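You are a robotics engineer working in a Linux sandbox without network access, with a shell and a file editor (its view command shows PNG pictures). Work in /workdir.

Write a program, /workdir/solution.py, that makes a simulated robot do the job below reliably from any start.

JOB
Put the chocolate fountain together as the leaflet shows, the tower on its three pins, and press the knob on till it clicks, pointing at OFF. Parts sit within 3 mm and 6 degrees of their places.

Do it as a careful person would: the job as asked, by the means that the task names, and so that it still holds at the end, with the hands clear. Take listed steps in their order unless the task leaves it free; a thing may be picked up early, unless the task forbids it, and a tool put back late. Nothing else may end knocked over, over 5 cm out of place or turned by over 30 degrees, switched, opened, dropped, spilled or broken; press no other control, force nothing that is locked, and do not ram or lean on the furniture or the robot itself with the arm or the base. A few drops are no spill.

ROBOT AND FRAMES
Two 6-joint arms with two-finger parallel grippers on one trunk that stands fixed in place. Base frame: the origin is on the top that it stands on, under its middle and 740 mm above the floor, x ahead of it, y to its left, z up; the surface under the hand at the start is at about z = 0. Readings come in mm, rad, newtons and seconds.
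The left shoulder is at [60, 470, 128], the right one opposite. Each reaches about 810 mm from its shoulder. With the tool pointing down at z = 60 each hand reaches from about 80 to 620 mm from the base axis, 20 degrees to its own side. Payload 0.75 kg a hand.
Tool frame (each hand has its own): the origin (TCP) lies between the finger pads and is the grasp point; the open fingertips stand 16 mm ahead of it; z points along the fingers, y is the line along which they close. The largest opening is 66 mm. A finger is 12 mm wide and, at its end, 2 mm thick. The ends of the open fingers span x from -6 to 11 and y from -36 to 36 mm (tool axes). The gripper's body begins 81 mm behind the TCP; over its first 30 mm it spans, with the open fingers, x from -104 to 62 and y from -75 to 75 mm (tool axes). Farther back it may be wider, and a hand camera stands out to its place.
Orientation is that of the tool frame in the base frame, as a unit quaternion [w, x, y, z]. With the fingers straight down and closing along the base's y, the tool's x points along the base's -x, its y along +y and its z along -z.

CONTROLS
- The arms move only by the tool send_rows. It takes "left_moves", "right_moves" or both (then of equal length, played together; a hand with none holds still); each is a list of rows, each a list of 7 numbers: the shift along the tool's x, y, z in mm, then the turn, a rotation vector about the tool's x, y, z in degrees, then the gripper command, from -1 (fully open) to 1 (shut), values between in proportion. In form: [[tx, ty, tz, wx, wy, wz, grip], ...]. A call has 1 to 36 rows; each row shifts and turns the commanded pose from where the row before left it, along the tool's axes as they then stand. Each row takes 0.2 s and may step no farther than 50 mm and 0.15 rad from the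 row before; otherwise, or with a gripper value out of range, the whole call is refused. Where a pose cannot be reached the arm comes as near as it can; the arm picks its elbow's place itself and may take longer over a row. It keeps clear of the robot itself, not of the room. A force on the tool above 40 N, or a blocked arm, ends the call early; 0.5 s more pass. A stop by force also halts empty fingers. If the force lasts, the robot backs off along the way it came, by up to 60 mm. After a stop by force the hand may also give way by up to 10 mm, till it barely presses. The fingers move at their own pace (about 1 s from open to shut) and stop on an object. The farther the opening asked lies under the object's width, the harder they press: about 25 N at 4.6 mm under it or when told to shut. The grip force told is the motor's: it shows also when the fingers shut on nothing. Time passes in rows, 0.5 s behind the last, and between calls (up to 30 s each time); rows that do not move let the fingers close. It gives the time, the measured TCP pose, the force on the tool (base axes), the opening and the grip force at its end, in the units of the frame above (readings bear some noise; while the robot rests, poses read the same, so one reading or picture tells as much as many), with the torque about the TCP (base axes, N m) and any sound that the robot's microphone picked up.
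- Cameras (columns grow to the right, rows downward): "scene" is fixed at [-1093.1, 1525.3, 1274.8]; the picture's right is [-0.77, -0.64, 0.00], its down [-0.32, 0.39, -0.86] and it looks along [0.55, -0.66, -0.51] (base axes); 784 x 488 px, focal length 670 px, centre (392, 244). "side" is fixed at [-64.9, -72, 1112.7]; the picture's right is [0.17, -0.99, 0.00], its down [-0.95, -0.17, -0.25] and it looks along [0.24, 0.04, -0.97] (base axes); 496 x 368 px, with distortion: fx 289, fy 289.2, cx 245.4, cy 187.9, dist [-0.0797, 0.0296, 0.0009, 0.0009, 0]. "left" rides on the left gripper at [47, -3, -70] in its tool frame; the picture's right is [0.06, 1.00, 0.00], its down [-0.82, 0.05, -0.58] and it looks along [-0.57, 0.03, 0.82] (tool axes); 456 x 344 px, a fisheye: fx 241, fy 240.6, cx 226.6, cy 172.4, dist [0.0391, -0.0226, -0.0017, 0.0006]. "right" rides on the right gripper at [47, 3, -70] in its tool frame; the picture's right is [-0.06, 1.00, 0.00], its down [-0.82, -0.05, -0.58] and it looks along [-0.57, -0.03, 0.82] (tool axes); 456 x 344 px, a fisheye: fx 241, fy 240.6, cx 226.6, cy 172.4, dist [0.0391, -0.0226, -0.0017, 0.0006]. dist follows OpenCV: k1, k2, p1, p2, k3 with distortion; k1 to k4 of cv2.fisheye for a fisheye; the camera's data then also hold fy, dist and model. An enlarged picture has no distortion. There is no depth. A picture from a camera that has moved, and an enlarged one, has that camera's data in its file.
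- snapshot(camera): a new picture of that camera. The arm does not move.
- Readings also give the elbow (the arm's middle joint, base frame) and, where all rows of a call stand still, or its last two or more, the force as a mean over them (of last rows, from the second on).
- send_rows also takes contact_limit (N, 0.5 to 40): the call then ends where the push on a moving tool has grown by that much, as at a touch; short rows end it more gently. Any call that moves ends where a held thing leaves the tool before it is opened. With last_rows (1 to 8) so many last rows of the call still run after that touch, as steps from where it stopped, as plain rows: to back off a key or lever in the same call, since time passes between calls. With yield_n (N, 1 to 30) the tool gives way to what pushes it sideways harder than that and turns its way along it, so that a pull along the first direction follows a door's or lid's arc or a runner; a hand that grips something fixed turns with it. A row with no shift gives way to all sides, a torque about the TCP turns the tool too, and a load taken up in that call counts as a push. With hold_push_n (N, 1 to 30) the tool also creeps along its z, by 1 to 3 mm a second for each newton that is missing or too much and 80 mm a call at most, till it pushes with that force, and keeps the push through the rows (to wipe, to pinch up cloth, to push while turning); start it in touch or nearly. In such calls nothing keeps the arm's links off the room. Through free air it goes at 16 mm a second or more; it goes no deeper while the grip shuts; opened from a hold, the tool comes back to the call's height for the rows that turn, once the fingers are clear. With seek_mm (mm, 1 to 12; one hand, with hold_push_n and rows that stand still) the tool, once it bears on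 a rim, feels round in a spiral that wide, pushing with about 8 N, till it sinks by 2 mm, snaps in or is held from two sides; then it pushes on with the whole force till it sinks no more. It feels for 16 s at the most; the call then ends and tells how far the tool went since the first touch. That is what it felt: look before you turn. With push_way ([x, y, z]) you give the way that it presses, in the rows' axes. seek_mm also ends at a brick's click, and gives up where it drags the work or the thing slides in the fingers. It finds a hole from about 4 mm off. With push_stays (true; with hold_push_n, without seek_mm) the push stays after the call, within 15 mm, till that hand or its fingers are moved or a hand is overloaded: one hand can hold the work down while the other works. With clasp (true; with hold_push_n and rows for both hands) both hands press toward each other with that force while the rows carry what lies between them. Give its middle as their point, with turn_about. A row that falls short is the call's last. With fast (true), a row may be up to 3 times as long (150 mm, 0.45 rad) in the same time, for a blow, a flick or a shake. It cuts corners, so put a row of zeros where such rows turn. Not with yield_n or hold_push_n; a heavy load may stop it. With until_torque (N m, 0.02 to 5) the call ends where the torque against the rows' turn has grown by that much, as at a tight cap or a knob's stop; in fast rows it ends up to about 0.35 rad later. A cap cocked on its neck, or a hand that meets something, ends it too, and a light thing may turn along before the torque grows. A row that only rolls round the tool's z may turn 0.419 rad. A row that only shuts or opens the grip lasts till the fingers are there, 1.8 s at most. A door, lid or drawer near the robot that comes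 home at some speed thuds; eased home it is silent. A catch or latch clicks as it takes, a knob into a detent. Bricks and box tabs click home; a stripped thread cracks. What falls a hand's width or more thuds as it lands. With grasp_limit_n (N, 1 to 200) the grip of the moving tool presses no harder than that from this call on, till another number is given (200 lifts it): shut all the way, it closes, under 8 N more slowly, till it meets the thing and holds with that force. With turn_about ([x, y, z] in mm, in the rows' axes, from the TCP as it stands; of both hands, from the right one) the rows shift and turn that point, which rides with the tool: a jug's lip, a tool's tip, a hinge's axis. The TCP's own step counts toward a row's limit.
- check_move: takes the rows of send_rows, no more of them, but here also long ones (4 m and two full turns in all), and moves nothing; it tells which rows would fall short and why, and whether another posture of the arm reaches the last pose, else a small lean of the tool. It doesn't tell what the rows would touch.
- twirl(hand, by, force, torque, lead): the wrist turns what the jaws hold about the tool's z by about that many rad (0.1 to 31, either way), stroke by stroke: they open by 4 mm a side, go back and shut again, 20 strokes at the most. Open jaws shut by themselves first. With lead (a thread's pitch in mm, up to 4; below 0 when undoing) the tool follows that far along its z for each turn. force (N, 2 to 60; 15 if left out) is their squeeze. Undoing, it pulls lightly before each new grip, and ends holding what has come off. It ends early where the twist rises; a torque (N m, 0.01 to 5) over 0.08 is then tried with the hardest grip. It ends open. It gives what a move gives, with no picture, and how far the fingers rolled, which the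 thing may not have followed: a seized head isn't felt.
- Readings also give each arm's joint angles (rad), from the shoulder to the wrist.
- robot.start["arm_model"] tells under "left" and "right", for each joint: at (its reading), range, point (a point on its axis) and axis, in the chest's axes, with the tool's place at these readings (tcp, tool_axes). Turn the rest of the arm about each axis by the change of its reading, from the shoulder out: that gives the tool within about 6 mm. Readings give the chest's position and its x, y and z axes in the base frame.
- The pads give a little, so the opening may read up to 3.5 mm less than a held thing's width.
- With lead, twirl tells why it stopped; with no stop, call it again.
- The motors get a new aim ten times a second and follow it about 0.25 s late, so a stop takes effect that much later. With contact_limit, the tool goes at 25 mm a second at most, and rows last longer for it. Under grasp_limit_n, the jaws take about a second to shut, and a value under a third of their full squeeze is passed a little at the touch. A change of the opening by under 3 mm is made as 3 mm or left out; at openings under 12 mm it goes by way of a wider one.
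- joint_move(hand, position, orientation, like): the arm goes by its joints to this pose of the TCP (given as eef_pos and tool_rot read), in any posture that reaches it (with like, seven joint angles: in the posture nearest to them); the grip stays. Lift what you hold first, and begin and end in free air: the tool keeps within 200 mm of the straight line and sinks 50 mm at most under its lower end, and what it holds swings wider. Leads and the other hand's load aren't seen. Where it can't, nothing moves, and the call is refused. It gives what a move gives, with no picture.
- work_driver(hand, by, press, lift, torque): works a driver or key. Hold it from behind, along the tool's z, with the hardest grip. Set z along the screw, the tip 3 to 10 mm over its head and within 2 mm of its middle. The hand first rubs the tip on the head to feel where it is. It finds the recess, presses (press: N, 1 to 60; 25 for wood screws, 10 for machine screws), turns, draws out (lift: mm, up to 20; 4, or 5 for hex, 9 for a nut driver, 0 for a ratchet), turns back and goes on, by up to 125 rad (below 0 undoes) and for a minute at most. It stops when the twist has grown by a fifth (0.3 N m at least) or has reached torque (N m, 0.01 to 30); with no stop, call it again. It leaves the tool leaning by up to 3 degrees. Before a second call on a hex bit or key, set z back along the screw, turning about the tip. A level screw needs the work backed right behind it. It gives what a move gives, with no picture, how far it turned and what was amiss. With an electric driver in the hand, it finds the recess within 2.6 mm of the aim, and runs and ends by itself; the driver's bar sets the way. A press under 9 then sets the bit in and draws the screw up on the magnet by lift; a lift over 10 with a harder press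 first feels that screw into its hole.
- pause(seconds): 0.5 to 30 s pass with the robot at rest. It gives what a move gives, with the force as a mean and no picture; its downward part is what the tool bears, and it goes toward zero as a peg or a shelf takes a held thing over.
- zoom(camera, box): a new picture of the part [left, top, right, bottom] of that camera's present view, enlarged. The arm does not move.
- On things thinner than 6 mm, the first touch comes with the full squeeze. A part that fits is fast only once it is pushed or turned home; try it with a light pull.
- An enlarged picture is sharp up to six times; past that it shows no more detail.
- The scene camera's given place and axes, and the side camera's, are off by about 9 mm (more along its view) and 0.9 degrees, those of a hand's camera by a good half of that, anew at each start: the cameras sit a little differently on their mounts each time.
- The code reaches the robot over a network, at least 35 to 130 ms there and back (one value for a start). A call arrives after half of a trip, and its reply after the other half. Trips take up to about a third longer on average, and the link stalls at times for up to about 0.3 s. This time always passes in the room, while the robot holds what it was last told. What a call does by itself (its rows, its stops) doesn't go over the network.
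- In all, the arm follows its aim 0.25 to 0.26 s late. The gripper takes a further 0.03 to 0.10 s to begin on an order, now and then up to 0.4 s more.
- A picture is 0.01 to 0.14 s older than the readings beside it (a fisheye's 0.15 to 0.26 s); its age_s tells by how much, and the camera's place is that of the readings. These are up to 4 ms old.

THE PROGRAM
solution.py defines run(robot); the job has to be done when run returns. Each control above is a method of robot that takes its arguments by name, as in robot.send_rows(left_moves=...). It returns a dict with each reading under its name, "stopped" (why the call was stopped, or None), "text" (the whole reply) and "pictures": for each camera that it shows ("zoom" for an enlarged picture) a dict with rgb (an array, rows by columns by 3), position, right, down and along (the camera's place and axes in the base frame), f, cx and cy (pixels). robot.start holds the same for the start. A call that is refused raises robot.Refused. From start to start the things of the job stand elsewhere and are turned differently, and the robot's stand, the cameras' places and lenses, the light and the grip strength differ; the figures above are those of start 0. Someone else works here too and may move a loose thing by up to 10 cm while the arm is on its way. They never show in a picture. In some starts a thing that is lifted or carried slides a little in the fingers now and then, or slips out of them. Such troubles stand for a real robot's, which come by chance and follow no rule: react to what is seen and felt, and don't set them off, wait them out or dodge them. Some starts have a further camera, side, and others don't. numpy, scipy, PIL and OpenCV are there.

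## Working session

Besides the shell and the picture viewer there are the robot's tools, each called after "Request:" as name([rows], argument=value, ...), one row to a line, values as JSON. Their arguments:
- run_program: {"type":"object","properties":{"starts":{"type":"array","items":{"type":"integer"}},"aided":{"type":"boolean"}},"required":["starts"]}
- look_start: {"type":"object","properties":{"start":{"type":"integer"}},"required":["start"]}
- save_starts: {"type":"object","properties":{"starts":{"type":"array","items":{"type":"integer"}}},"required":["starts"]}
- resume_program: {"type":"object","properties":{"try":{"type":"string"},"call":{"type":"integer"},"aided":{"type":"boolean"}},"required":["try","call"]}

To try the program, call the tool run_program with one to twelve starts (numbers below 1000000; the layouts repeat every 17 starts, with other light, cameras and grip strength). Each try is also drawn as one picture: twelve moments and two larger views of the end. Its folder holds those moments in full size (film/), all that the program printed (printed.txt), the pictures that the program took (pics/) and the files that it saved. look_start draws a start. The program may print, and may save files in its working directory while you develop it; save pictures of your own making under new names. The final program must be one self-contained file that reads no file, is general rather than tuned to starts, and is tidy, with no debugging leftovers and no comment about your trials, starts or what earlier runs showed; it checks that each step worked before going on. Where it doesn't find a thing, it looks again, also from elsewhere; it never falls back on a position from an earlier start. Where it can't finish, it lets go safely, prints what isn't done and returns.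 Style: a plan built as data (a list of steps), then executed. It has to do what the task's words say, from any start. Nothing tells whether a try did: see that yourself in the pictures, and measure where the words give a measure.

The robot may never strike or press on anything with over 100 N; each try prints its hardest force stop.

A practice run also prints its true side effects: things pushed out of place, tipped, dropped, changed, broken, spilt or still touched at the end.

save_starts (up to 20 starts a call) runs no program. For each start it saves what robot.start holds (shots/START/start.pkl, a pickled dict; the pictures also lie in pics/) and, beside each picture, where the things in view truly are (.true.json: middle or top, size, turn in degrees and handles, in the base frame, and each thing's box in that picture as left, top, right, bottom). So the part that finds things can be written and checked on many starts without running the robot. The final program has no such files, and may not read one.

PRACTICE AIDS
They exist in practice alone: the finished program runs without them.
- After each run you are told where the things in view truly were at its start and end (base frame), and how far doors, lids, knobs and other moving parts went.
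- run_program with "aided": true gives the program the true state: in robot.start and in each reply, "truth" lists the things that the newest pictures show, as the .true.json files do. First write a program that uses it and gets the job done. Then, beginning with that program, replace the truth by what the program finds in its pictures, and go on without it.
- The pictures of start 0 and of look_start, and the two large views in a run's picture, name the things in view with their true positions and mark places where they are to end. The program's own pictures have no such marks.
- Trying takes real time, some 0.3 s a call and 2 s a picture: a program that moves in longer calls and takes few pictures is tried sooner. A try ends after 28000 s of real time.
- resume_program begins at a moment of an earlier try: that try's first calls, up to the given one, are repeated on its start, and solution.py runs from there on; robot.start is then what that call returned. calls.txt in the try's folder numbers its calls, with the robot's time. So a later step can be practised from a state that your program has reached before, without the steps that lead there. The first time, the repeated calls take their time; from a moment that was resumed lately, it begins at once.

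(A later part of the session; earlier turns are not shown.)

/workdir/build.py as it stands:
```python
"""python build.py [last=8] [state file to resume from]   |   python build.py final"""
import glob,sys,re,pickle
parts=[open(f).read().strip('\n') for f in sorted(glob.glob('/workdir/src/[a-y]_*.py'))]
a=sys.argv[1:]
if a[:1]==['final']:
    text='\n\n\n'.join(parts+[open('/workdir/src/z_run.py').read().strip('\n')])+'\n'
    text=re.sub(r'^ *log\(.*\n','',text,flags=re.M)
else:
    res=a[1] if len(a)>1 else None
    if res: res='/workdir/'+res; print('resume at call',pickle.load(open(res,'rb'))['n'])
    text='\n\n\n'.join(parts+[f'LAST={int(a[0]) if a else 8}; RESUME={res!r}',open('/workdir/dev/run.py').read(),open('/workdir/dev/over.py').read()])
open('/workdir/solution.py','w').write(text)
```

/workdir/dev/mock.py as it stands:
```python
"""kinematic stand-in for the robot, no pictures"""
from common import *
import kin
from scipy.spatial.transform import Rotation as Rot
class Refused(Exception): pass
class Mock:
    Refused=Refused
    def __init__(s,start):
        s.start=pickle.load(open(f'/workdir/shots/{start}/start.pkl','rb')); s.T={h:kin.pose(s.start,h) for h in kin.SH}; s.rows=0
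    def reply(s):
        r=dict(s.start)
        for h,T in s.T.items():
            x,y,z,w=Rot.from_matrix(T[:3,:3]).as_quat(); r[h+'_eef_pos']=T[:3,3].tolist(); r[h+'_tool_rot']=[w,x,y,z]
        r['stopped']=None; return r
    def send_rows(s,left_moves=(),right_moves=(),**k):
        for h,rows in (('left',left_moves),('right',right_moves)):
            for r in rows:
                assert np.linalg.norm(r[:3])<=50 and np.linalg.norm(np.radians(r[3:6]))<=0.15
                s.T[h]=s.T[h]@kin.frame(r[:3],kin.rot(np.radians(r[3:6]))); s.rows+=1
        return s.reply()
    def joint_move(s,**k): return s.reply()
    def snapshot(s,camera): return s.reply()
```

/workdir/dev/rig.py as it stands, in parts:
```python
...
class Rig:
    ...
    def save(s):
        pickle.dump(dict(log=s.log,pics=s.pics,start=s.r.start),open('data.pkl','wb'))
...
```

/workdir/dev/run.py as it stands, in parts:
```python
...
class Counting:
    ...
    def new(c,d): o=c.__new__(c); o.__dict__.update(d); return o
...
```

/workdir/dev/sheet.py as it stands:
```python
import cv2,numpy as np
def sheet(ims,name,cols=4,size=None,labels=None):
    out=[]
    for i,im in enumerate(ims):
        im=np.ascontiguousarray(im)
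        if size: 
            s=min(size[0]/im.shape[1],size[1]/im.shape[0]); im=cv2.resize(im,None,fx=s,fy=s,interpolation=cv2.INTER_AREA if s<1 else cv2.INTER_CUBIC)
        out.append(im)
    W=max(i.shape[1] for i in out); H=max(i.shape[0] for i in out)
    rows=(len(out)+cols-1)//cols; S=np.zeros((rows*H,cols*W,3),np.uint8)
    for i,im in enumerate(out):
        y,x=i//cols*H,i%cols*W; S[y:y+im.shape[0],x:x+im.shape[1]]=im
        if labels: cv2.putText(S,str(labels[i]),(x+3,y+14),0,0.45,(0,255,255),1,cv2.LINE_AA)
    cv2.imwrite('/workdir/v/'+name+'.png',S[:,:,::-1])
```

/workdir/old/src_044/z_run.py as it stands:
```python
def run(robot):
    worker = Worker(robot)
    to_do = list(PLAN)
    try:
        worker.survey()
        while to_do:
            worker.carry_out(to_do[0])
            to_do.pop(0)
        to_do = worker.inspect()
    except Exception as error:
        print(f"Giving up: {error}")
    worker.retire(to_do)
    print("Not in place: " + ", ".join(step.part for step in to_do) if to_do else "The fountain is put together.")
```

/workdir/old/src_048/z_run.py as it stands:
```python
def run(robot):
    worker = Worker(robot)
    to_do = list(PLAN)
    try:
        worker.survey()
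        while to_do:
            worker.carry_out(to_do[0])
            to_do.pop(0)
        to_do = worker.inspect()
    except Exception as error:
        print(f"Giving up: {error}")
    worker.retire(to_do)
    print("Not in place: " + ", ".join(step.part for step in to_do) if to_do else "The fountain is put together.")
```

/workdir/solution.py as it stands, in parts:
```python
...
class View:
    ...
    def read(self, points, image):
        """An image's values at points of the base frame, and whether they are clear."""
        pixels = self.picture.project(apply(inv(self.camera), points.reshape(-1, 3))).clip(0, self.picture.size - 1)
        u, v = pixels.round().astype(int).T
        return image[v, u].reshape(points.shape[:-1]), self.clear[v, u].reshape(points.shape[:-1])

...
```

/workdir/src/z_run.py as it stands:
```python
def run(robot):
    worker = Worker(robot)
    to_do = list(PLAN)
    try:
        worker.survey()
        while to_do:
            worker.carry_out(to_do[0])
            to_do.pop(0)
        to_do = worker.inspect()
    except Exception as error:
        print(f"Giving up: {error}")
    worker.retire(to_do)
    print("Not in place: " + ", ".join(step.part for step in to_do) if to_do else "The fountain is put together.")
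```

```bash
cd /workdir && ls runs/048_start626 runs/048_start626/pics | head -150; cat runs/048_start626/printed.txt; cat runs/048_start626/calls.txt | cut -c1-170 | head -200
```

```text
runs/048_start626:
calls.txt
film
film.png
pics
printed.txt
solution.py

runs/048_start626/pics:
000_left.json
000_left.png
000_right.json
000_right.png
000_scene.json
000_scene.png
000_side.json
000_side.png
005_right.json
005_right.png
007_right.json
007_right.png
010_right.json
010_right.png
012_right.json
012_right.png
013_right.json
013_right.png
017_left.json
017_left.png
020_left.json
020_left.png
023_left.json
023_left.png
026_left.json
026_left.png
027_left.json
027_left.png
032_left.json
032_left.png
033_left.json
033_left.png
036_left.json
036_left.png
038_left.json
038_left.png
041_left.json
041_left.png
043_right.json
043_right.png
046_right.json
046_right.png
049_right.json
049_right.png
053_right.json
053_right.png
056_left.json
056_left.png
058_left.json
058_left.png
059_left.json
059_left.png
063_zoom.json
063_zoom.png
066_zoom.json
066_zoom.png
067_zoom.json
067_zoom.png
070_left.json
070_left.png
073_left.json
073_left.png
079_zoom.json
079_zoom.png
083_zoom.json
083_zoom.png
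085_left.json
085_left.png
087_zoom.json
087_zoom.png
088_zoom.json
088_zoom.png
092_left.json
092_left.png
094_left.json
094_left.png
100_left.json
100_left.png
103_left.json
103_left.png
110_left.json
110_left.png
111_zoom.json
111_zoom.png
119_left.json
119_left.png
121_zoom.json
121_zoom.png
129_left.json
129_left.png
130_zoom.json
130_zoom.png
134_left.json
134_left.png
135_zoom.json
135_zoom.png
138_left.json
138_left.png
139_zoom.json
139_zoom.png
144_zoom.json
144_zoom.png
145_zoom.json
145_zoom.png
149_zoom.json
149_zoom.png
151_left.json
151_left.png
156_left.json
156_left.png
160_left.json
160_left.png
163_left.json
163_left.png
164_zoom.json
164_zoom.png
168_left.json
168_left.png
171_zoom.json
171_zoom.png
173_zoom.json
173_zoom.png
175_right.json
175_right.png
178_right.json
178_right.png
180_right.json
180_right.png
182_right.json
182_right.png
186_right.json
186_right.png
188_right.json
188_right.png
190_right.json
190_right.png
193_right.json
193_right.png
195_right.json
195_right.png
197_right.json
basin: the basin is not where it was
auger: the auger and the base are not seen together
Giving up: the base is not to be found
Not in place: auger, tower, large tier, middle tier, small tier, crown, knob
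1 0.8 s joint_move
2 1.6 s joint_move
3 7.4 s send_rows
4 7.5 s snapshot
5 10.7 s send_rows
6 10.8 s snapshot
7 16.6 s send_rows
8 16.7 s snapshot
9 21.3 s send_rows
10 21.4 s snapshot
11 21.4 s snapshot
12 28.6 s send_rows
13 32.4 s send_rows
14 32.5 s snapshot
15 35.9 s send_rows
16 36.0 s snapshot
17 41.8 s send_rows
18 41.9 s snapshot
19 49.7 s send_rows
20 49.8 s snapshot
21 49.9 s snapshot
22 56.0 s send_rows
23 67.2 s send_rows
24 67.3 s snapshot
25 68.3 s snapshot
26 73.0 s send_rows
27 73.0 s snapshot
28 77.6 s send_rows
29 77.7 s snapshot
30 86.0 s send_rows
31 86.1 s snapshot
32 90.6 s send_rows
33 90.7 s snapshot
34 95.2 s send_rows
35 95.3 s snapshot
36 103.7 s send_rows
37 103.8 s snapshot
38 112.2 s send_rows
39 116.8 s send_rows
40 116.9 s snapshot
41 123.3 s send_rows
42 123.4 s snapshot
43 127.9 s send_rows
44 128.0 s snapshot
45 128.9 s snapshot
46 136.3 s send_rows
47 141.5 s send_rows
48 141.6 s zoom
49 146.7 s send_rows
50 146.8 s zoom
51 146.9 s zoom
52 150.6 s send_rows
53 151.8 s send_rows
54 151.9 s snapshot
55 155.1 s send_rows
56 155.2 s snapshot
57 156.9 s pause
58 158.1 s send_rows
59 162.3 s send_rows
60 164.5 s send_rows
61 164.6 s zoom
62 169.1 s send_rows
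63 174.5 s send_rows
64 174.6 s zoom
65 178.7 s send_rows
66 178.8 s snapshot
67 182.9 s send_rows
68 183.0 s zoom
69 183.1 s zoom
70 186.8 s send_rows
71 188.0 s send_rows
72 188.1 s snapshot
73 191.3 s send_rows
74 191.4 s snapshot
75 194.3 s send_rows
76 195.7 s send_rows
77 197.1 s send_rows
78 198.5 s send_rows
79 198.5 s snapshot
80 200.0 s send_rows
81 203.2 s send_rows
82 203.3 s snapshot
83 211.5 s send_rows
84 214.4 s send_rows
85 222.3 s send_rows
86 223.3 s send_rows
87 223.3 s snapshot
88 223.7 s zoom
89 225.3 s send_rows
90 226.7 s send_rows
91 228.1 s send_rows
92 229.4 s send_rows
93 230.8 s send_rows
94 233.0 s send_rows
95 235.0 s send_rows
96 235.1 s snapshot
97 235.4 s zoom
98 237.4 s send_rows
99 238.8 s send_rows
100 240.2 s send_rows
101 241.7 s send_rows
102 243.1 s send_rows
103 245.1 s send_rows
104 247.1 s send_rows
105 247.1 s snapshot
106 247.5 s zoom
107 249.5 s send_rows
108 251.3 s send_rows
109 251.3 s snapshot
110 251.7 s zoom
111 253.1 s send_rows
112 256.5 s send_rows
113 256.6 s snapshot
114 256.8 s zoom
115 264.8 s send_rows
116 265.8 s send_rows
117 270.2 s send_rows
118 270.3 s zoom
119 270.4 s zoom
120 277.5 s send_rows
121 279.1 s send_rows
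122 279.2 s zoom
123 282.4 s send_rows
124 282.5 s snapshot
125 285.4 s send_rows
126 286.8 s send_rows
127 288.2 s send_rows
128 289.6 s send_rows
129 289.6 s snapshot
130 291.3 s send_rows
131 294.7 s send_rows
132 294.8 s snapshot
133 300.2 s send_rows
134 307.7 s send_rows
135 307.8 s snapshot
136 308.1 s zoom
137 309.8 s pause
138 311.2 s send_rows
139 311.3 s snapshot
140 316.9 s send_rows
141 320.1 s send_rows
142 320.1 s zoom
143 323.3 s send_rows
144 323.4 s zoom
145 326.3 s send_rows
146 326.4 s snapshot
147 330.3 s send_rows
148 330.4 s snapshot
149 335.5 s send_rows
150 335.5 s snapshot
151 343.3 s send_rows
152 343.4 s snapshot
153 351.3 s send_rows
154 355.9 s send_rows
155 356.0 s snapshot
156 362.0 s send_rows
157 362.1 s snapshot
158 365.3 s send_rows
159 365.4 s snapshot
160 371.3 s send_rows
161 371.4 s snapshot
162 376.3 s send_rows
163 376.4 s snapshot
164 382.9 s send_rows
165 383.0 s snapshot
166 386.9 s send_rows
167 387.0 s snapshot
168 392.1 s send_rows
169 392.2 s snapshot
170 399.9 s send_rows
171 400.0 s snapshot
172 407.9 s send_rows
173 412.5 s send_rows
174 412.6 s snapshot
175 418.6 s send_rows
176 418.7 s snapshot
177 421.9 s send_rows
178 421.9 s snapshot
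179 427.8 s send_rows
180 427.9 s snapshot
181 432.8 s send_rows
182 432.9 s snapshot
183 434.8 s pause
184 436.2 s send_rows
185 436.2 s snapshot
186 443.4 s send_rows
187 448.6 s send_rows
188 448.7 s snapshot
189 452.7 s send_rows
190 452.8 s snapshot
191 454.3 s send_rows
192 458.5 s send_rows
193 458.6 s zoom
194 462.4 s send_rows
```

View /workdir/runs/048_start626/film.png

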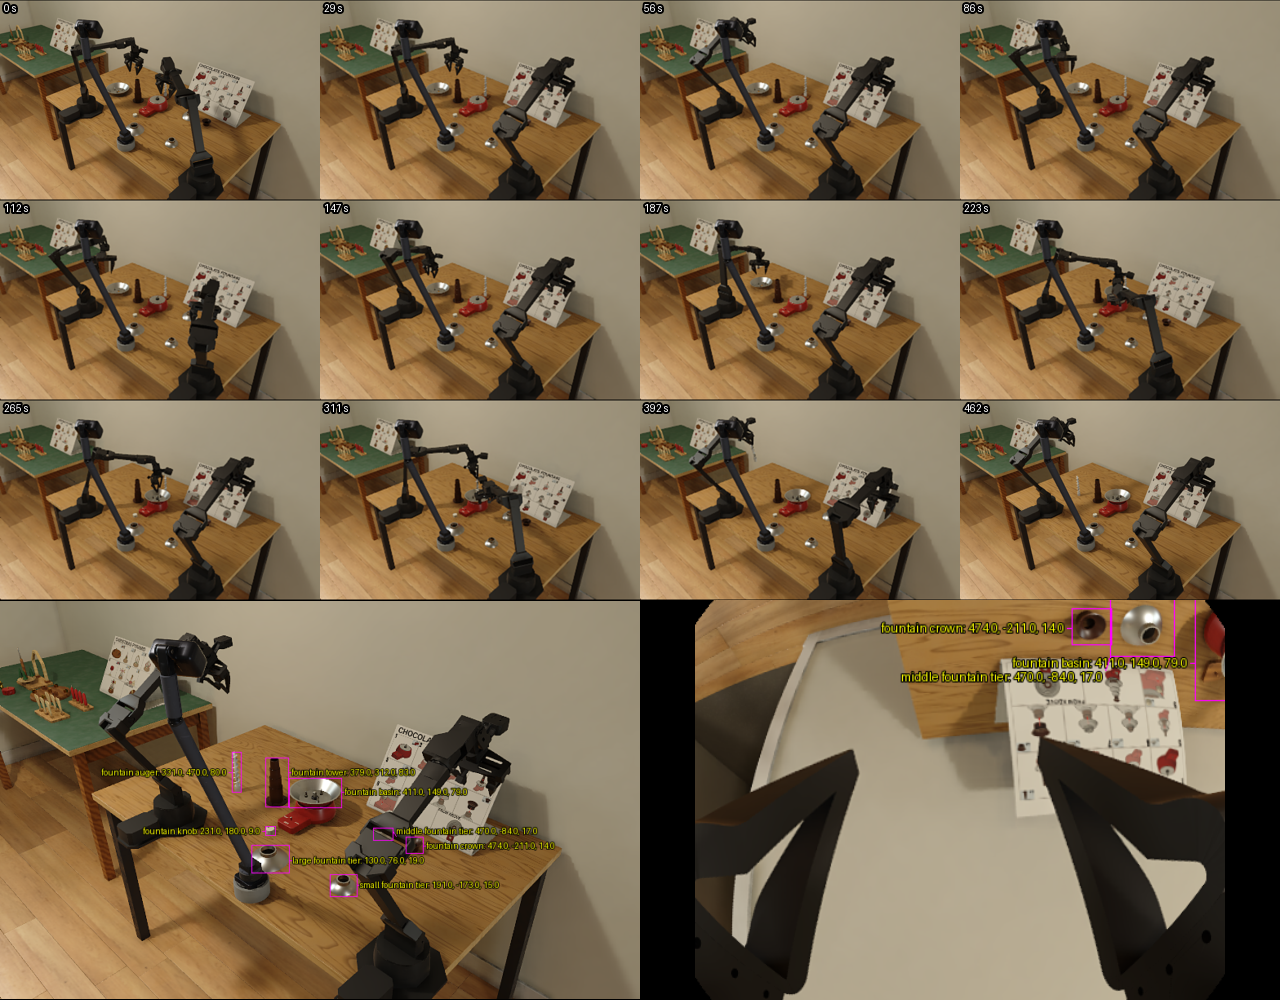

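```bash
cd /workdir && python - <<'E'
from PIL import Image, ImageDraw
import glob
d='runs/048_start626/pics/'
names=['110_left','111_zoom','138_left','139_zoom','144_zoom','145_zoom','156_left','160_left','163_left','164_zoom','171_zoom','173_zoom']
W,H=456,400
sheet=Image.new('RGB',(W*4,H*3))
for k,n in enumerate(names):
    im=Image.open(d+n+'.png').convert('RGB'); im.thumbnail((W,H)); ImageDraw.Draw(im).text((4,4),n,fill=(255,255,0))
    sheet.paste(im,(k%4*W,k//4*H))
sheet.save('v/s626.jpg',quality=90)
E
cat dev/run.py; cat dev/common2.py
```

```text
import pickle,time,base64,traceback,os
np.set_printoptions(precision=2,suppress=True,linewidth=200)
class Counting:
    def __init__(s,robot,n=0): s.robot,s.n,s.start,s.Refused,s.t=robot,n,robot.start,robot.Refused,0
    def __getattr__(s,k):
        def f(**a):
            r=getattr(s.robot,k)(**a); s.n+=1; s.t=r.get('time_s',s.t)
            extra={x:y for x,y in r.items() if not x.startswith(("left_","right_","chest")) and "allow a turn" not in x and x not in('text','pictures','time_s','stops so far') and not x.startswith('stopped in') and y}
            tr=extra.pop('truth',None)
            if extra: log('REPLY',k,extra)
            if tr and DEV.get('part'):
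                for t in (tr['things'] if isinstance(tr,dict) else tr):
                    if DEV['part'].split()[0] in t['name'] and 'stand' not in t['name']: log('TRUE',t['name'],t['centre'],t['yaw'])
            if k in('send_rows','joint_move') and DEV.get('trace'): log('POSE',k,r[DEV['trace']+'_eef_pos'],round(np.degrees(heading(read_pose(r,DEV['trace'])[:3,1])),1),r[DEV['trace']+'_ft_force'],r[DEV['trace']+'_finger_gap'])
            return r
        return f
DEV=dict(robot=None,k=0)
def keep(name,x):
    with open(name,'ab') as f: pickle.dump(x,f)
def log(*a,fit=None,data=None):
    if data is not None: return keep('moves.pkl',dict(data,n=DEV['robot'].n))
    line=' '.join(f'{x:.2f}' if isinstance(x,(float,np.floating)) else str(x) for x in a)
    if fit is not None and DEV.get('draw',True) and DEV.get('surveyed'):
        DEV['k']+=1; pic=fit.picture; im=pic.rgb.copy()
        for pose,col in ((fit.guess,(0,120,255)),(fit.pose,(0,255,0))):
            o=Outline(pic,fit.shape,pose,fit.others,6)
            for u,v in o.pixels(pose): cv2.circle(im,(int(round(u*8)),int(round(v*8))),4,col,-1,cv2.LINE_AA,3)
        cv2.putText(im,f"{DEV['k']} {a[1]} {fit.match:.2f}",(3,14),0,0.45,(0,255,255),1,cv2.LINE_AA)
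        key=lambda sh: next((n for n in SHAPES if SHAPES[n][0] is sh[0]),None) or (2*(sh[0].corners[:,1].min()+0.2),len(sh))
        keep('fits.pkl',dict(k=DEV['k'],name=a[1],kind=a[0],side=a[2] if a[0]=='measure' else None,jpg=cv2.imencode('.jpg',pic.rgb,[cv2.IMWRITE_JPEG_QUALITY,97])[1],f=pic.f,centre=pic.centre,bend=pic.bend,pose=fit.pose,guess=fit.guess,prior=fit.prior,match=fit.match,others=[(key(sh),P) for sh,P in fit.others]))
        os.makedirs('fits',exist_ok=True); cv2.imwrite(f"fits/{DEV['k']:03d}.jpg",im[:,:,::-1]); line+=f" #{DEV['k']}"
    if a[0]=='measure' and a[3] and a[6]<12: line='. '+line
    with open('log.txt','a') as f: f.write(f"{DEV['robot'].n} {line}\n")
def dump(w,k):
    a=dict(w.arms.__dict__); [a.pop(x) for x in('robot','world')]; a['reply']={x:y for x,y in a['reply'].items() if x!='pictures'}
    e={x:y for x,y in w.eyes.__dict__.items() if x not in('robot','world','arms','lens')}
    lens={s:{x:y for x,y in p.__dict__.items() if x not in('rgb','levels')} for s,p in w.eyes.lens.items()}
    o={x:y for x,y in w.__dict__.items() if x not in('robot','world','arms','eyes')}; o['grasp']=None
    pickle.dump(dict(n=w.robot.n,k=k,world=w.world.__dict__,arms=a,eyes=e,lens=lens,own=o),open(f'state{k}.pkl','wb'))
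    log('STATE',k,'t',w.robot.t,'cpu',time.process_time())
def restore(robot,st):
    def new(c,d): o=c.__new__(c); o.__dict__.update(d); return o
    W=new(World,st['world']); A=new(Arms,dict(st['arms'],robot=robot,world=W))
    E=new(Eyes,dict(st['eyes'],robot=robot,world=W,arms=A,lens={s:new(Picture,d) for s,d in st['lens'].items()}))
    return new(Worker,dict(st['own'],robot=robot,world=W,arms=A,eyes=E))
def scene(w,point,half):
    if 'scene' not in DEV: DEV['scene']=w.robot.snapshot(camera='scene')['pictures']['scene']
    p=DEV['scene']; d=point-p['position']; u=p['cx']+p['f']*(d@p['right'])/(d@p['along']); v=p['cy']+p['f']*(d@p['down'])/(d@p['along'])
    return w.robot.zoom(camera='scene',box=[int(u-half),int(v-half),int(u+half),int(v+half)])['pictures']['zoom']['rgb']
def run(robot):
    st=pickle.load(open(RESUME,'rb')) if RESUME else None
    R=DEV['robot']=Counting(robot,st['n'] if st else 0)
    w=None; todo=PLAN
    try:
        if st: w=restore(R,st)
        else: w=Worker(R); w.survey()
        DEV['surveyed']=True
        for k in range(min(st['k'],7) if st else 0,LAST):
            todo=PLAN[k:]; DEV['part']=PLAN[k].part; dump(w,k); w.carry_out(PLAN[k]); log('RESULT',PLAN[k].part,*w.off_seat(PLAN[k]))
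        dump(w,LAST)
        todo=w.inspect() if LAST==8 else []
    except Exception:
        log(traceback.format_exc()); print(traceback.format_exc().splitlines()[-1][:200])
    if w: w.retire(todo)
    if todo: print('NOT DONE',[s.part for s in todo])
from common import *
from mock import Mock
G=load(*[f.split('/')[-1][:-3] for f in sorted(glob.glob('/workdir/src/[a-y]_*.py'))]); G['log']=lambda *a,**k:None; globals().update(G)
NM={'large tier':'large','middle tier':'middle','small tier':'small'}
def layout(s):
    T=truth(s); T['leaflet']=T['leaflet']@frame((-96.5,0,0))
    R=Mock(s%17); W=World(); A=Arms(R,W); W.surveyed=True
    for n in BULKS: W.put(n,None,T[NM.get(n,n)],ON_TABLE)
    return W
```

View /workdir/v/s626.jpg

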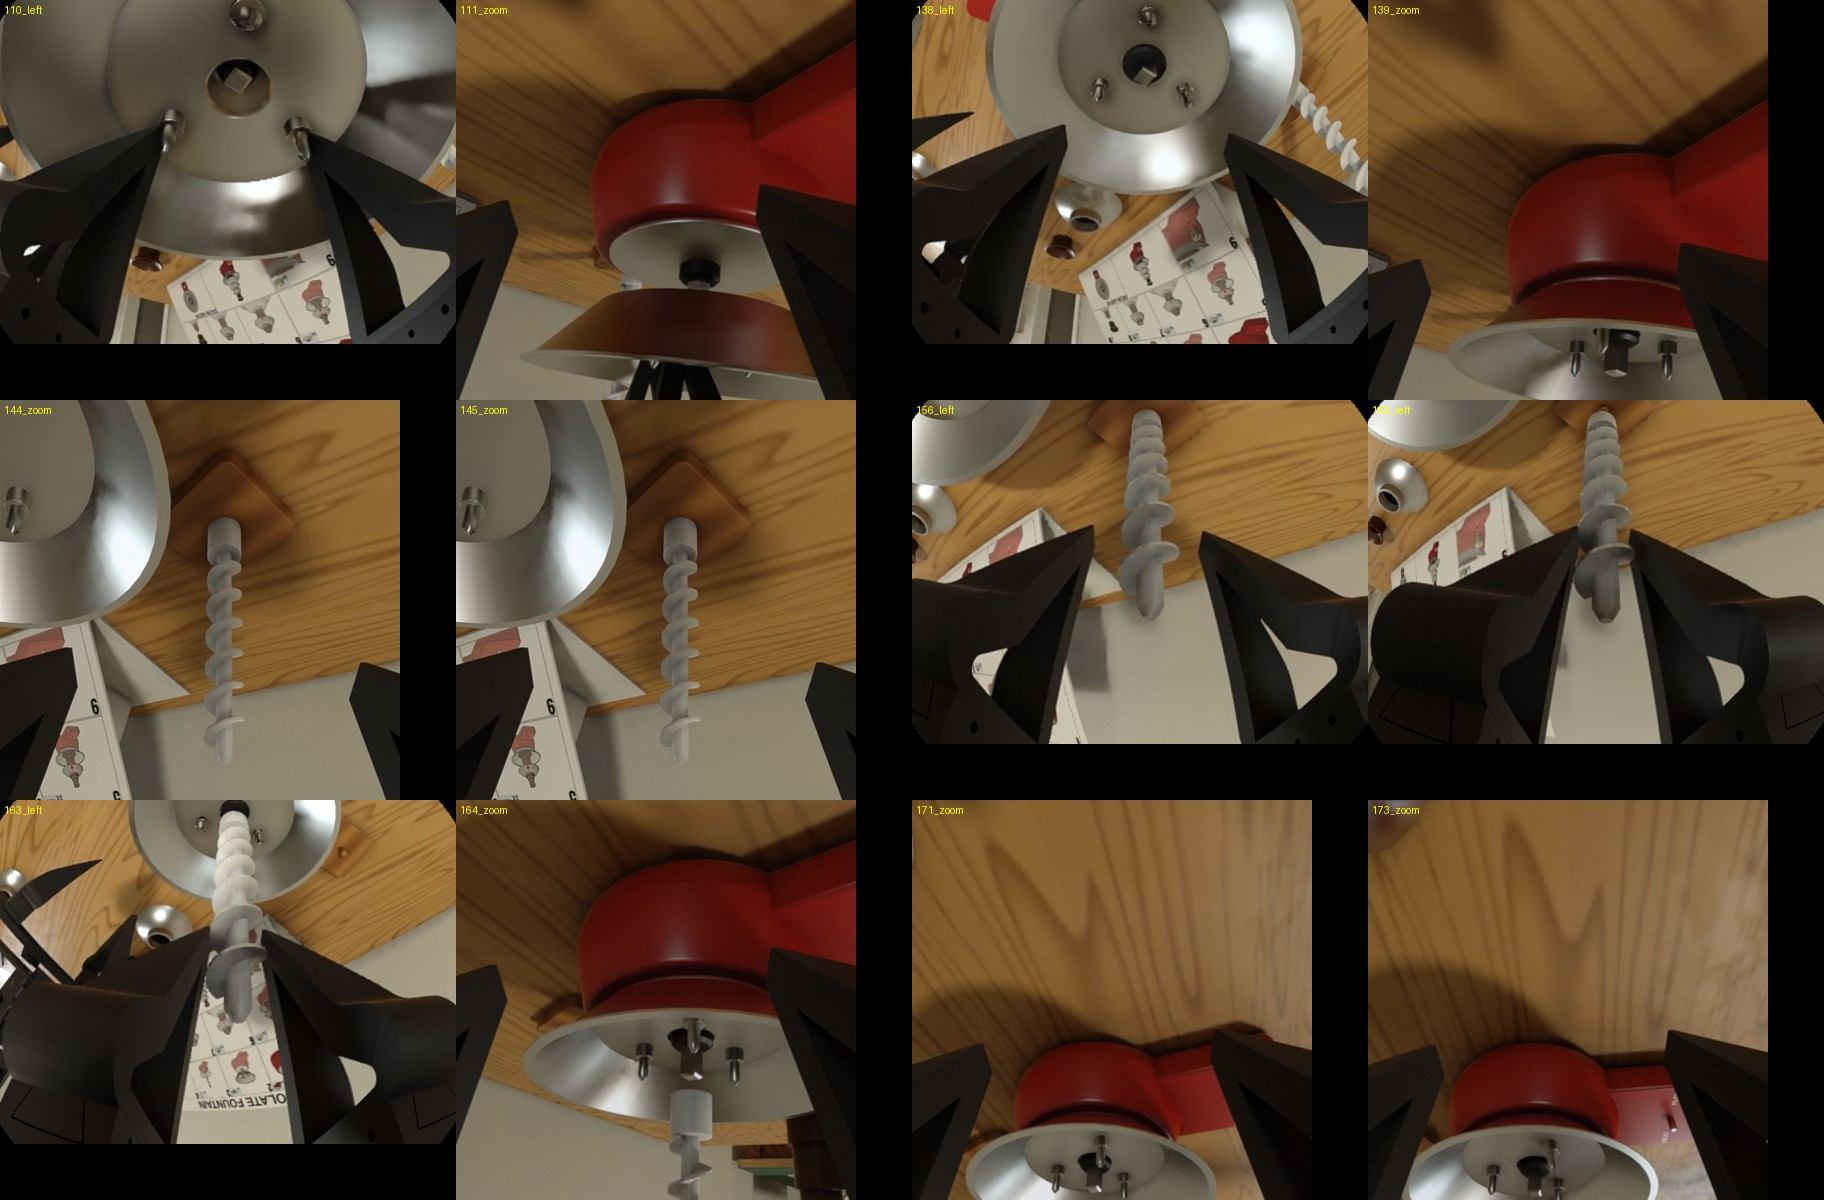

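```bash
cd /workdir && cp solution.py old/final_048.py && rm -rf old/src_048 && cp -r src old/src_048 && python - <<'E'
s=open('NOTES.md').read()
s+="\n\n## 01:45 UTC\nold/final_048.py (src old/src_048): 11/12 on 621-632 (626 failed: base not recognised at auger). old/final_033.py: 17/17.\n"
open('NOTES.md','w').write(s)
E
python build.py 2
```

```text
(no output)
```

Request:
run_program(starts=[626])

```text
start 626: the program ran to its end; ended at 219 s after 102 calls; force stops 0; side effects: none; picture: runs/049_start626/film.png
truly, at the start (base frame, mm): fountain basin middle [361.0, 516.0, 17.0], turned -109.0 degrees; fountain auger middle [547.0, 203.0, 92.0], turned -72.0 degrees; fountain tower middle [379.0, 312.0, 83.0], turned -9.0 degrees; large fountain tier middle [130.0, 76.0, 19.0], turned -92.0 degrees; middle fountain tier middle [470.0, -84.0, 17.0], turned 83.0 degrees; small fountain tier middle [191.0, -173.0, 15.0], turned 48.0 degrees; fountain crown middle [474.0, -211.0, 14.0], turned 14.0 degrees; fountain knob middle [231.0, 180.0, 9.0], turned -179.0 degrees; fountain base middle [373.0, 150.0, 45.0], turned -90.0 degrees; auger stand middle [547.0, 203.0, 13.0], turned -72.0 degrees; leaflet middle [665.0, -156.0, 133.0], turned -91.0 degrees
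truly, at the end (base frame, mm): fountain basin middle [411.0, 149.0, 79.0], turned -90.0 degrees; fountain auger middle [410.0, 150.0, 152.0], turned -90.0 degrees; fountain tower middle [379.0, 312.0, 83.0], turned -9.0 degrees; large fountain tier middle [130.0, 76.0, 19.0], turned -92.0 degrees; middle fountain tier middle [470.0, -84.0, 17.0], turned 83.0 degrees; small fountain tier middle [191.0, -173.0, 15.0], turned 48.0 degrees; fountain crown middle [474.0, -211.0, 14.0], turned 14.0 degrees; fountain knob middle [231.0, 180.0, 9.0], turned -179.0 degrees
```

```bash
cd /workdir && cat runs/049_start626/log.txt | cut -c1-200 | head -120; cat runs/048_start626/pics/005_right.json; cat dev/mock.py; cat dev/common.py
```

```text
11 fingers right 0.81 [ 1.45 -3.18  1.35  0.17  0.13 -0.19]
21 fingers left 0.90 [-0.38  4.07 -1.11  0.17  0.03 -0.25]
22 spot basin standing 0.69 [353.81 504.68   0.  ] [0. 0. 1.]
22 . measure basin left True 0.78 140 0.30 [ 3.18  2.25 -1.28 -0.46  0.41 -0.66]
22 . measure basin left True 0.79 189 0.40 [-3.68 -1.2   0.26 -0.33  0.31 -0.17]
22 measure basin left False 0.00 0 0.00 [ 0. -0. -0. -0. -0. -0.]
22 . measure basin left True 0.62 58 0.30 [-2.37  0.65 -0.12 -0.04  0.19  0.5 ]
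22 . measure basin right True 0.54 195 0.90 [ 9.   -8.61  2.    0.06 -1.14 -0.01]
22 measure basin right False 0.42 65 1.10 [ 0.2  -4.95 -7.86 -0.47 -1.02  0.8 ]
22 measure basin right False 0.00 0 0.00 [-0. -0.  0. -0.  0. -0.]
22 measure basin right False 0.45 151 44.40 [-36.94  21.44  71.2    4.04   2.2    0.85]
22 spot tower standing 0.75 [373.37 304.53   0.  ] [0. 0. 1.]
22 . measure tower left True 0.67 132 0.50 [ 1.63  0.01 -2.63  0.05  0.1   0.06]
22 . measure tower left True 0.74 133 1.70 [-1.75  2.43  0.21 -0.23  0.31  0.29]
22 . measure tower left True 0.82 100 0.50 [ 0.72 -1.29  0.04 -0.38 -0.1   0.07]
22 . measure tower left True 0.75 102 1.30 [-1.9   1.93 -2.17  0.03  0.43 -0.11]
22 . measure tower right True 0.65 138 1.70 [ 4.97  6.95 -2.01 -0.26 -1.31  0.71]
22 . measure tower right True 0.67 93 0.80 [-0.41  1.37 -2.78 -0.22 -0.39  0.11]
22 measure tower right False 0.87 15 1.20 [ 5.34  2.54  6.13  0.27 -0.69 -0.13]
22 measure tower right False 0.40 137 2.20 [ 6.78  7.66 10.58  0.79 -0.17 -0.45]
22 spot base standing 0.60 [405.67 145.57   0.  ] [0. 0. 1.]
22 . measure base left True 0.76 196 0.70 [ 3.11  0.29 -1.53  0.01 -0.23 -0.09]
22 . measure base left True 0.83 167 0.50 [ 1.03 -0.5  -0.84 -0.09 -0.13 -0.16]
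22 . measure base left True 0.77 197 0.60 [-0.65 -0.47 -1.95  0.03  0.19 -0.  ]
22 . measure base left True 0.74 173 0.60 [ 0.39 -1.51 -0.44 -0.12  0.09  0.09]
22 . measure base right True 0.74 139 1.10 [-1.06  5.13 -2.02  0.03  0.3  -0.04]
22 . measure base right True 0.75 202 3.00 [ 2.8   6.43 -1.88  0.06 -0.06  0.52]
22 . measure base right True 0.70 101 2.20 [ 6.83  3.56  5.99  0.31 -0.95 -0.01]
22 . measure base right True 0.71 201 0.50 [-1.08  1.52 -0.88  0.13 -0.17  0.21]
22 spot leaflet standing 0.94 [ 572. -156.    0.] [0. 0. 1.]
22 spot large tier standing 0.72 [128.04  74.25   0.  ] [0. 0. 1.]
22 . measure large tier left True 0.73 105 0.30 [ 0.56  0.47 -1.2   0.2  -0.08  0.01]
22 . measure large tier left True 0.75 108 0.20 [-1.31 -0.15  0.19  0.02  0.03 -0.04]
22 . measure large tier right True 0.71 56 0.20 [ 0.85  1.18 -0.19 -0.01 -0.04 -0.03]
22 measure large tier left False 0.00 0 0.00 [-0.  0.  0.  0.  0. -0.]
22 measure large tier right False 0.90 10 0.10 [ 0.13  1.21  0.34  0.09 -0.02 -0.02]
22 . measure large tier right True 0.69 81 0.10 [-0.07 -0.18 -1.04 -0.03 -0.13  0.02]
22 measure large tier left False 0.93 8 0.10 [ 0.53 -0.38  0.02 -0.02 -0.03  0.04]
22 . measure large tier right True 0.70 100 0.50 [ 2.08  1.33  0.6   0.05  0.04 -0.17]
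22 spot middle tier standing 0.85 [471.16 -86.3    0.  ] [0. 0. 1.]
22 . measure middle tier right True 0.60 90 0.20 [-0.5  -0.52 -1.31  0.02  0.1   0.02]
22 measure middle tier right False 0.66 17 0.00 [ 0.1   0.12 -0.11  0.02  0.    0.01]
22 measure middle tier right False 0.69 15 0.20 [ 0.79 -1.33  0.16 -0.08 -0.04 -0.07]
22 . measure middle tier left True 0.73 85 0.10 [ 1.17  0.25 -0.38  0.1   0.    0.06]
22 . measure middle tier right True 0.62 75 0.10 [ 0.68  0.42  0.25 -0.04  0.01 -0.02]
22 . measure middle tier left True 0.81 37 0.10 [ 0.89  0.24  0.12 -0.02  0.01  0.06]
22 measure middle tier left False 0.91 17 0.00 [-0.01  0.    0.   -0.   -0.   -0.  ]
22 measure middle tier left False 0.00 0 0.00 [ 0.  0.  0. -0.  0.  0.]
22 spot small tier standing 0.66 [ 188.92 -173.63    0.  ] [0. 0. 1.]
22 . measure small tier right True 0.60 73 0.10 [-0.4  -0.73 -0.65 -0.02  0.    0.  ]
22 . measure small tier right True 0.65 72 0.20 [ 0.76  1.14  0.3   0.03 -0.08  0.  ]
22 . measure small tier right True 0.63 73 0.10 [-0.71 -0.01  0.29 -0.02  0.02 -0.  ]
22 . measure small tier right True 0.66 72 0.40 [-0.76 -1.04 -0.83 -0.06  0.02  0.07]
22 . measure small tier left True 0.75 26 0.60 [ 0.9  -1.55  1.44 -0.15  0.04  0.1 ]
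22 . measure small tier left True 0.70 66 0.20 [ 0.05 -0.88  1.07 -0.06 -0.01  0.01]
22 measure small tier left False 0.00 0 0.00 [-0.  0.  0.  0.  0.  0.]
22 measure small tier left False 0.00 0 0.00 [-0.  0.  0.  0.  0.  0.]
22 spot crown standing 0.70 [ 472.85 -217.04    0.  ] [0. 0. 1.]
22 . measure crown right True 0.74 59 0.10 [ 0.66  3.84 -0.28  0.03  0.    0.02]
22 . measure crown right True 0.77 64 0.20 [ 0.89  0.38  0.23 -0.02  0.03  0.02]
22 measure crown right False 0.00 0 0.00 [ 0.  0.  0. -0. -0. -0.]
22 measure crown right False 0.00 0 0.00 [ 0.  0.  0.  0.  0. -0.]
22 . measure crown left True 0.78 69 0.70 [ 0.99 -1.48  1.83 -0.15 -0.08  0.01]
22 measure crown left False 0.00 0 0.00 [ 0. -0.  0. -0. -0.  0.]
22 measure crown left False 0.00 0 0.00 [-0.  0.  0. -0.  0. -0.]
22 measure crown left False 0.00 0 0.00 [ 0.  0.  0.  0. -0.  0.]
22 spot auger standing 0.90 [543.05 202.01  12.  ] [0. 0. 1.]
22 spot knob standing 0.87 [228.43 180.94   0.  ] [0. 0. 1.]
22 . measure knob left True 0.91 27 0.00 [ 0.45 -0.79 -0.05 -0.02  0.01 -0.  ]
22 . measure knob left True 0.81 25 0.00 [-0.42  0.14 -0.11 -0.01  0.02 -0.01]
22 measure knob left False 0.00 0 0.00 [ 0.  0. -0. -0.  0.  0.]
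22 measure knob left False 0.80 11 0.10 [ 0.18  0.6  -0.26  0.03 -0.02 -0.01]
22 . measure knob right True 0.88 25 0.00 [ 0.35 -0.07 -0.07 -0.   -0.01 -0.02]
22 measure knob right False 0.00 0 0.00 [-0.  0.  0. -0.  0.  0.]
22 measure knob right False 0.47 17 0.40 [ 1.15 -1.25 -1.08 -0.14 -0.05 -0.06]
22 . measure knob right True 0.77 25 0.00 [-0.48 -0.21 -0.16 -0.02  0.01  0.03]
22 missing []
22 STATE 0 t 56.20 cpu 7.85
24 . measure base left True 0.86 316 0.80 [ 0.24  0.47  0.78 -0.32  0.02 -0.04] #1
26 . measure basin left True 0.90 456 3.70 [-0.96  2.83  1.65 -0.28 -0.13  0.03] #2
27 turn basin left [0.61 0.06 0.01 0.   0.01 0.01 0.01 0.08 0.28 0.61 0.63 0.62] 235 0.63 101.59 #3
27 . measure basin left True 0.85 562 0.90 [ 0.08  0.14  0.57 -0.03  0.27 -0.03] #4
27 move basin left 0.78 base [ 0.   0.  61.8] [ 0.16 -0.05 -0.98]
30 . measure basin left True 0.82 399 0.90 [ 0.58  0.01 -0.2   0.16  0.24 -0.08] #5
32 . measure basin left True 0.80 476 0.70 [ 0.3  -0.27 -0.47  0.05  0.25  0.01] #6
35 . measure basin left True 0.78 532 0.30 [ 0.05 -0.01 -0.5  -0.08  0.01 -0.02] #7
36 gap basin 58.80 59.10
38 . calm basin 0.80 0.80 0.03 [ 0.07 -0.03 -0.09 -0.12  0.11  0.06]
38 . measure basin left True 0.80 513 0.00 [ 0.08 -0.03 -0.09 -0.15  0.13  0.06] #8
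38 hold basin 14.36 0.50
42 SLID basin 0.73 0.75 34.41 [ 0.67  1.   -1.39  2.82 -1.67 -0.01]
42 . measure basin left True 0.75 520 0.20 [ 0.67  1.   -1.39  2.82 -1.67 -0.01] #9
42 measure base left False 0.58 17 0.00 [-0.12  0.12  0.03  0.01 -0.02  0.01] #10
43 . measure base right True 0.78 227 1.80 [-2.38  0.8   1.7   0.17  0.21  0.63] #11
43 . measure basin right True 0.67 428 4.80 [-2.79 -0.23 -0.9  -0.6  -0.25 -0.55] #12
43 hold basin 15.42 0.49
45 at gate [ 0.07 -0.05 30.53 -0.02 -0.14 -0.02]
47 . calm basin 0.72 0.72 0.70 [ 0.14  0.2   0.2   0.43 -0.16  0.11]
47 . measure basin left True 0.72 517 0.70 [ 0.14  0.2   0.19  0.39 -0.15  0.08] #13
47 . measure base left True 0.49 24 0.60 [-0.11 -0.88  0.05  0.07 -0.01 -0.01] #14
48 . measure base right True 0.78 252 0.70 [ 0.24 -0.52 -0.03 -0.04  0.03  0.07] #15
48 . measure basin right True 0.67 429 3.90 [-1.53  0.49  0.1  -0.31  0.21 -0.36] #16
53 at gate [ 0.74  0.59 13.58  0.21 -0.19  0.01]
55 . calm basin 0.75 0.75 0.27 [ 0.12  0.15  0.23  0.14 -0.07 -0.22]
55 . measure basin left True 0.75 499 0.30 [ 0.11  0.15  0.22  0.13 -0.07 -0.15] #17
55 . measure base left True 0.73 57 0.90 [-0.22 -0.69  0.09  0.07 -0.08 -0.01] #18
56 . measure base right True 0.81 220 0.10 [ 0.06  0.08 -0.21  0.02  0.04 -0.04] #19
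56 . measure basin right True 0.75 444 6.00 [-1.64  1.08  0.9  -0.06  0.02 -0.03] #20
58 . calm basin 0.74 0.74 0.20 [ 0.07  0.09  0.22  0.16  0.03 -0.13]
58 . measure basin left True 0.74 486 0.20 [ 0.07  0.09  0.21  0.14  0.03 -0.09] #21
58 . measure base left True 0.78 60 0.70 [-0.23  0.05 -0.45  0.02 -0.08  0.02] #22
59 . measure base right True 0.78 209 1.30 [ 0.09  0.51 -0.4   0.31  0.04 -0.08] #23
59 . measure basin right True 0.72 442 7.20 [-1.72  0.72  0.99 -0.16  0.1  -0.05] #24
62 . measure basin left True 0.77 416 0.50 [-0.12  0.38  1.43  0.14  0.37  0.66] #25
62 . measure base left True 0.74 45 0.20 [-0.   -0.33  0.14  0.03  0.   -0.  ] #26
63 . measure base right True 0.78 218 2.00 [-0.14  0.55 -0.58  0.33 -0.08 -0.  ] #27
63 . measure basin right True 0.73 584 5.70 [-1.59  0.79 -0.27 -0.23 -0.17 -0.23] #28
63 RESULT basin [ 0.62 -0.86 -0.21] 0.18 0.49
63 STATE 1 t 136.30 cpu 12.48
67 turn auger left [0.6  0.79 0.79 0.78 0.62 0.58 0.59 0.55 0.55 0.54 0.55 0.53 0.54 0.51 0.45 0.39 0.31 0.36 0.35 0.31 0.33 0.31 0.34 0.36 0.34 0.47 0.49 0.5  0.57 0.55 0.58 0.59 0.56 0.59 0.58 0.58]
{"position": [213.7, -227.6, 401.7], "right": [-0.9483, 0.3173, 0.0003], "down": [0.2645, 0.7901, 0.5531], "along": [0.1753, 0.5246, -0.8331], "f": 241.0, "cx": 226.6, "cy": 172.4, "fy": 240.6, "dist": [0.0391, -0.0226, -0.0017, 0.0006], "model": "fisheye", "age_s": 0.187}"""kinematic stand-in for the robot, no pictures"""
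from common import *
import kin
from scipy.spatial.transform import Rotation as Rot
class Refused(Exception): pass
class Mock:
    Refused=Refused
    def __init__(s,start):
        s.start=pickle.load(open(f'/workdir/shots/{start}/start.pkl','rb')); s.T={h:kin.pose(s.start,h) for h in kin.SH}; s.rows=0
    def reply(s):
        r=dict(s.start)
        for h,T in s.T.items():
            x,y,z,w=Rot.from_matrix(T[:3,:3]).as_quat(); r[h+'_eef_pos']=T[:3,3].tolist(); r[h+'_tool_rot']=[w,x,y,z]
        r['stopped']=None; return r
    def send_rows(s,left_moves=(),right_moves=(),**k):
        for h,rows in (('left',left_moves),('right',right_moves)):
            for r in rows:
                assert np.linalg.norm(r[:3])<=50 and np.linalg.norm(np.radians(r[3:6]))<=0.15
                s.T[h]=s.T[h]@kin.frame(r[:3],kin.rot(np.radians(r[3:6]))); s.rows+=1
        return s.reply()
    def joint_move(s,**k): return s.reply()
    def snapshot(s,camera): return s.reply()
import sys,glob,pickle,json,time
sys.path.insert(0,'/workdir/dev')
from sheet import sheet
def load(*names):
    g={}
    for n in names: exec(compile(open(f'/workdir/src/{n}.py').read(),n,'exec'),g)
    return g
import numpy as np
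np.set_printoptions(precision=2,suppress=True,linewidth=200)
def data(n): return pickle.load(open(glob.glob(f'/workdir/runs/{n:03d}_*/data.pkl')[0],'rb'))
import cv2
def draw(G,pic,items,scale=1,others=()):
    im=cv2.resize(pic.rgb,None,fx=scale,fy=scale,interpolation=cv2.INTER_CUBIC)
    cols=[(0,255,0),(0,255,255),(255,0,255),(255,255,0),(60,120,255)]
    for k,(shape,pose) in enumerate(items):
        o=G['Outline'](pic,shape,pose,[x for j,x in enumerate(items) if j!=k]+list(others),6/scale)
        for u,v in (o.pixels(pose)+0.5)*scale-0.5: cv2.circle(im,(int(round(u*8)),int(round(v*8))),5,cols[k%5],-1,cv2.LINE_AA,3)
    return im
def campose(p):
    R=np.array([p['right'],p['down'],p['along']]).T; u,_,v=np.linalg.svd(R); T=np.eye(4); T[:3,:3]=u@v; T[:3,3]=p['position']; return T
NAMES={'fountain basin':'basin','fountain auger':'auger','fountain tower':'tower','large fountain tier':'large','middle fountain tier':'middle','small fountain tier':'small','fountain crown':'crown','fountain knob':'knob','fountain base':'base','auger stand':'stand','leaflet':'leaflet'}
def truth(s):
    T={}
    for f in glob.glob(f'/workdir/shots/{s%17}/pics/*.true.json'):
        for t in json.load(open(f))['things']:
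            n=NAMES[t['name']]; a=np.radians(t['yaw']+90); P=np.eye(4); P[:2,:2]=[[np.cos(a),-np.sin(a)],[np.sin(a),np.cos(a)]]
            P[:3,3]=[t['centre'][0]+(37 if n=='base' else 0),t['centre'][1],t['foot_top_z'][0]]; T[n]=P
    return T
def loadpic(f):
    d=json.load(open(f.replace('.png','.json'))); d['rgb']=cv2.imread(f)[:,:,::-1]; return d
def records(f):
    out=[]
    with open(f,'rb') as h:
        while True:
            try: out.append(pickle.load(h))
            except EOFError: return out
```

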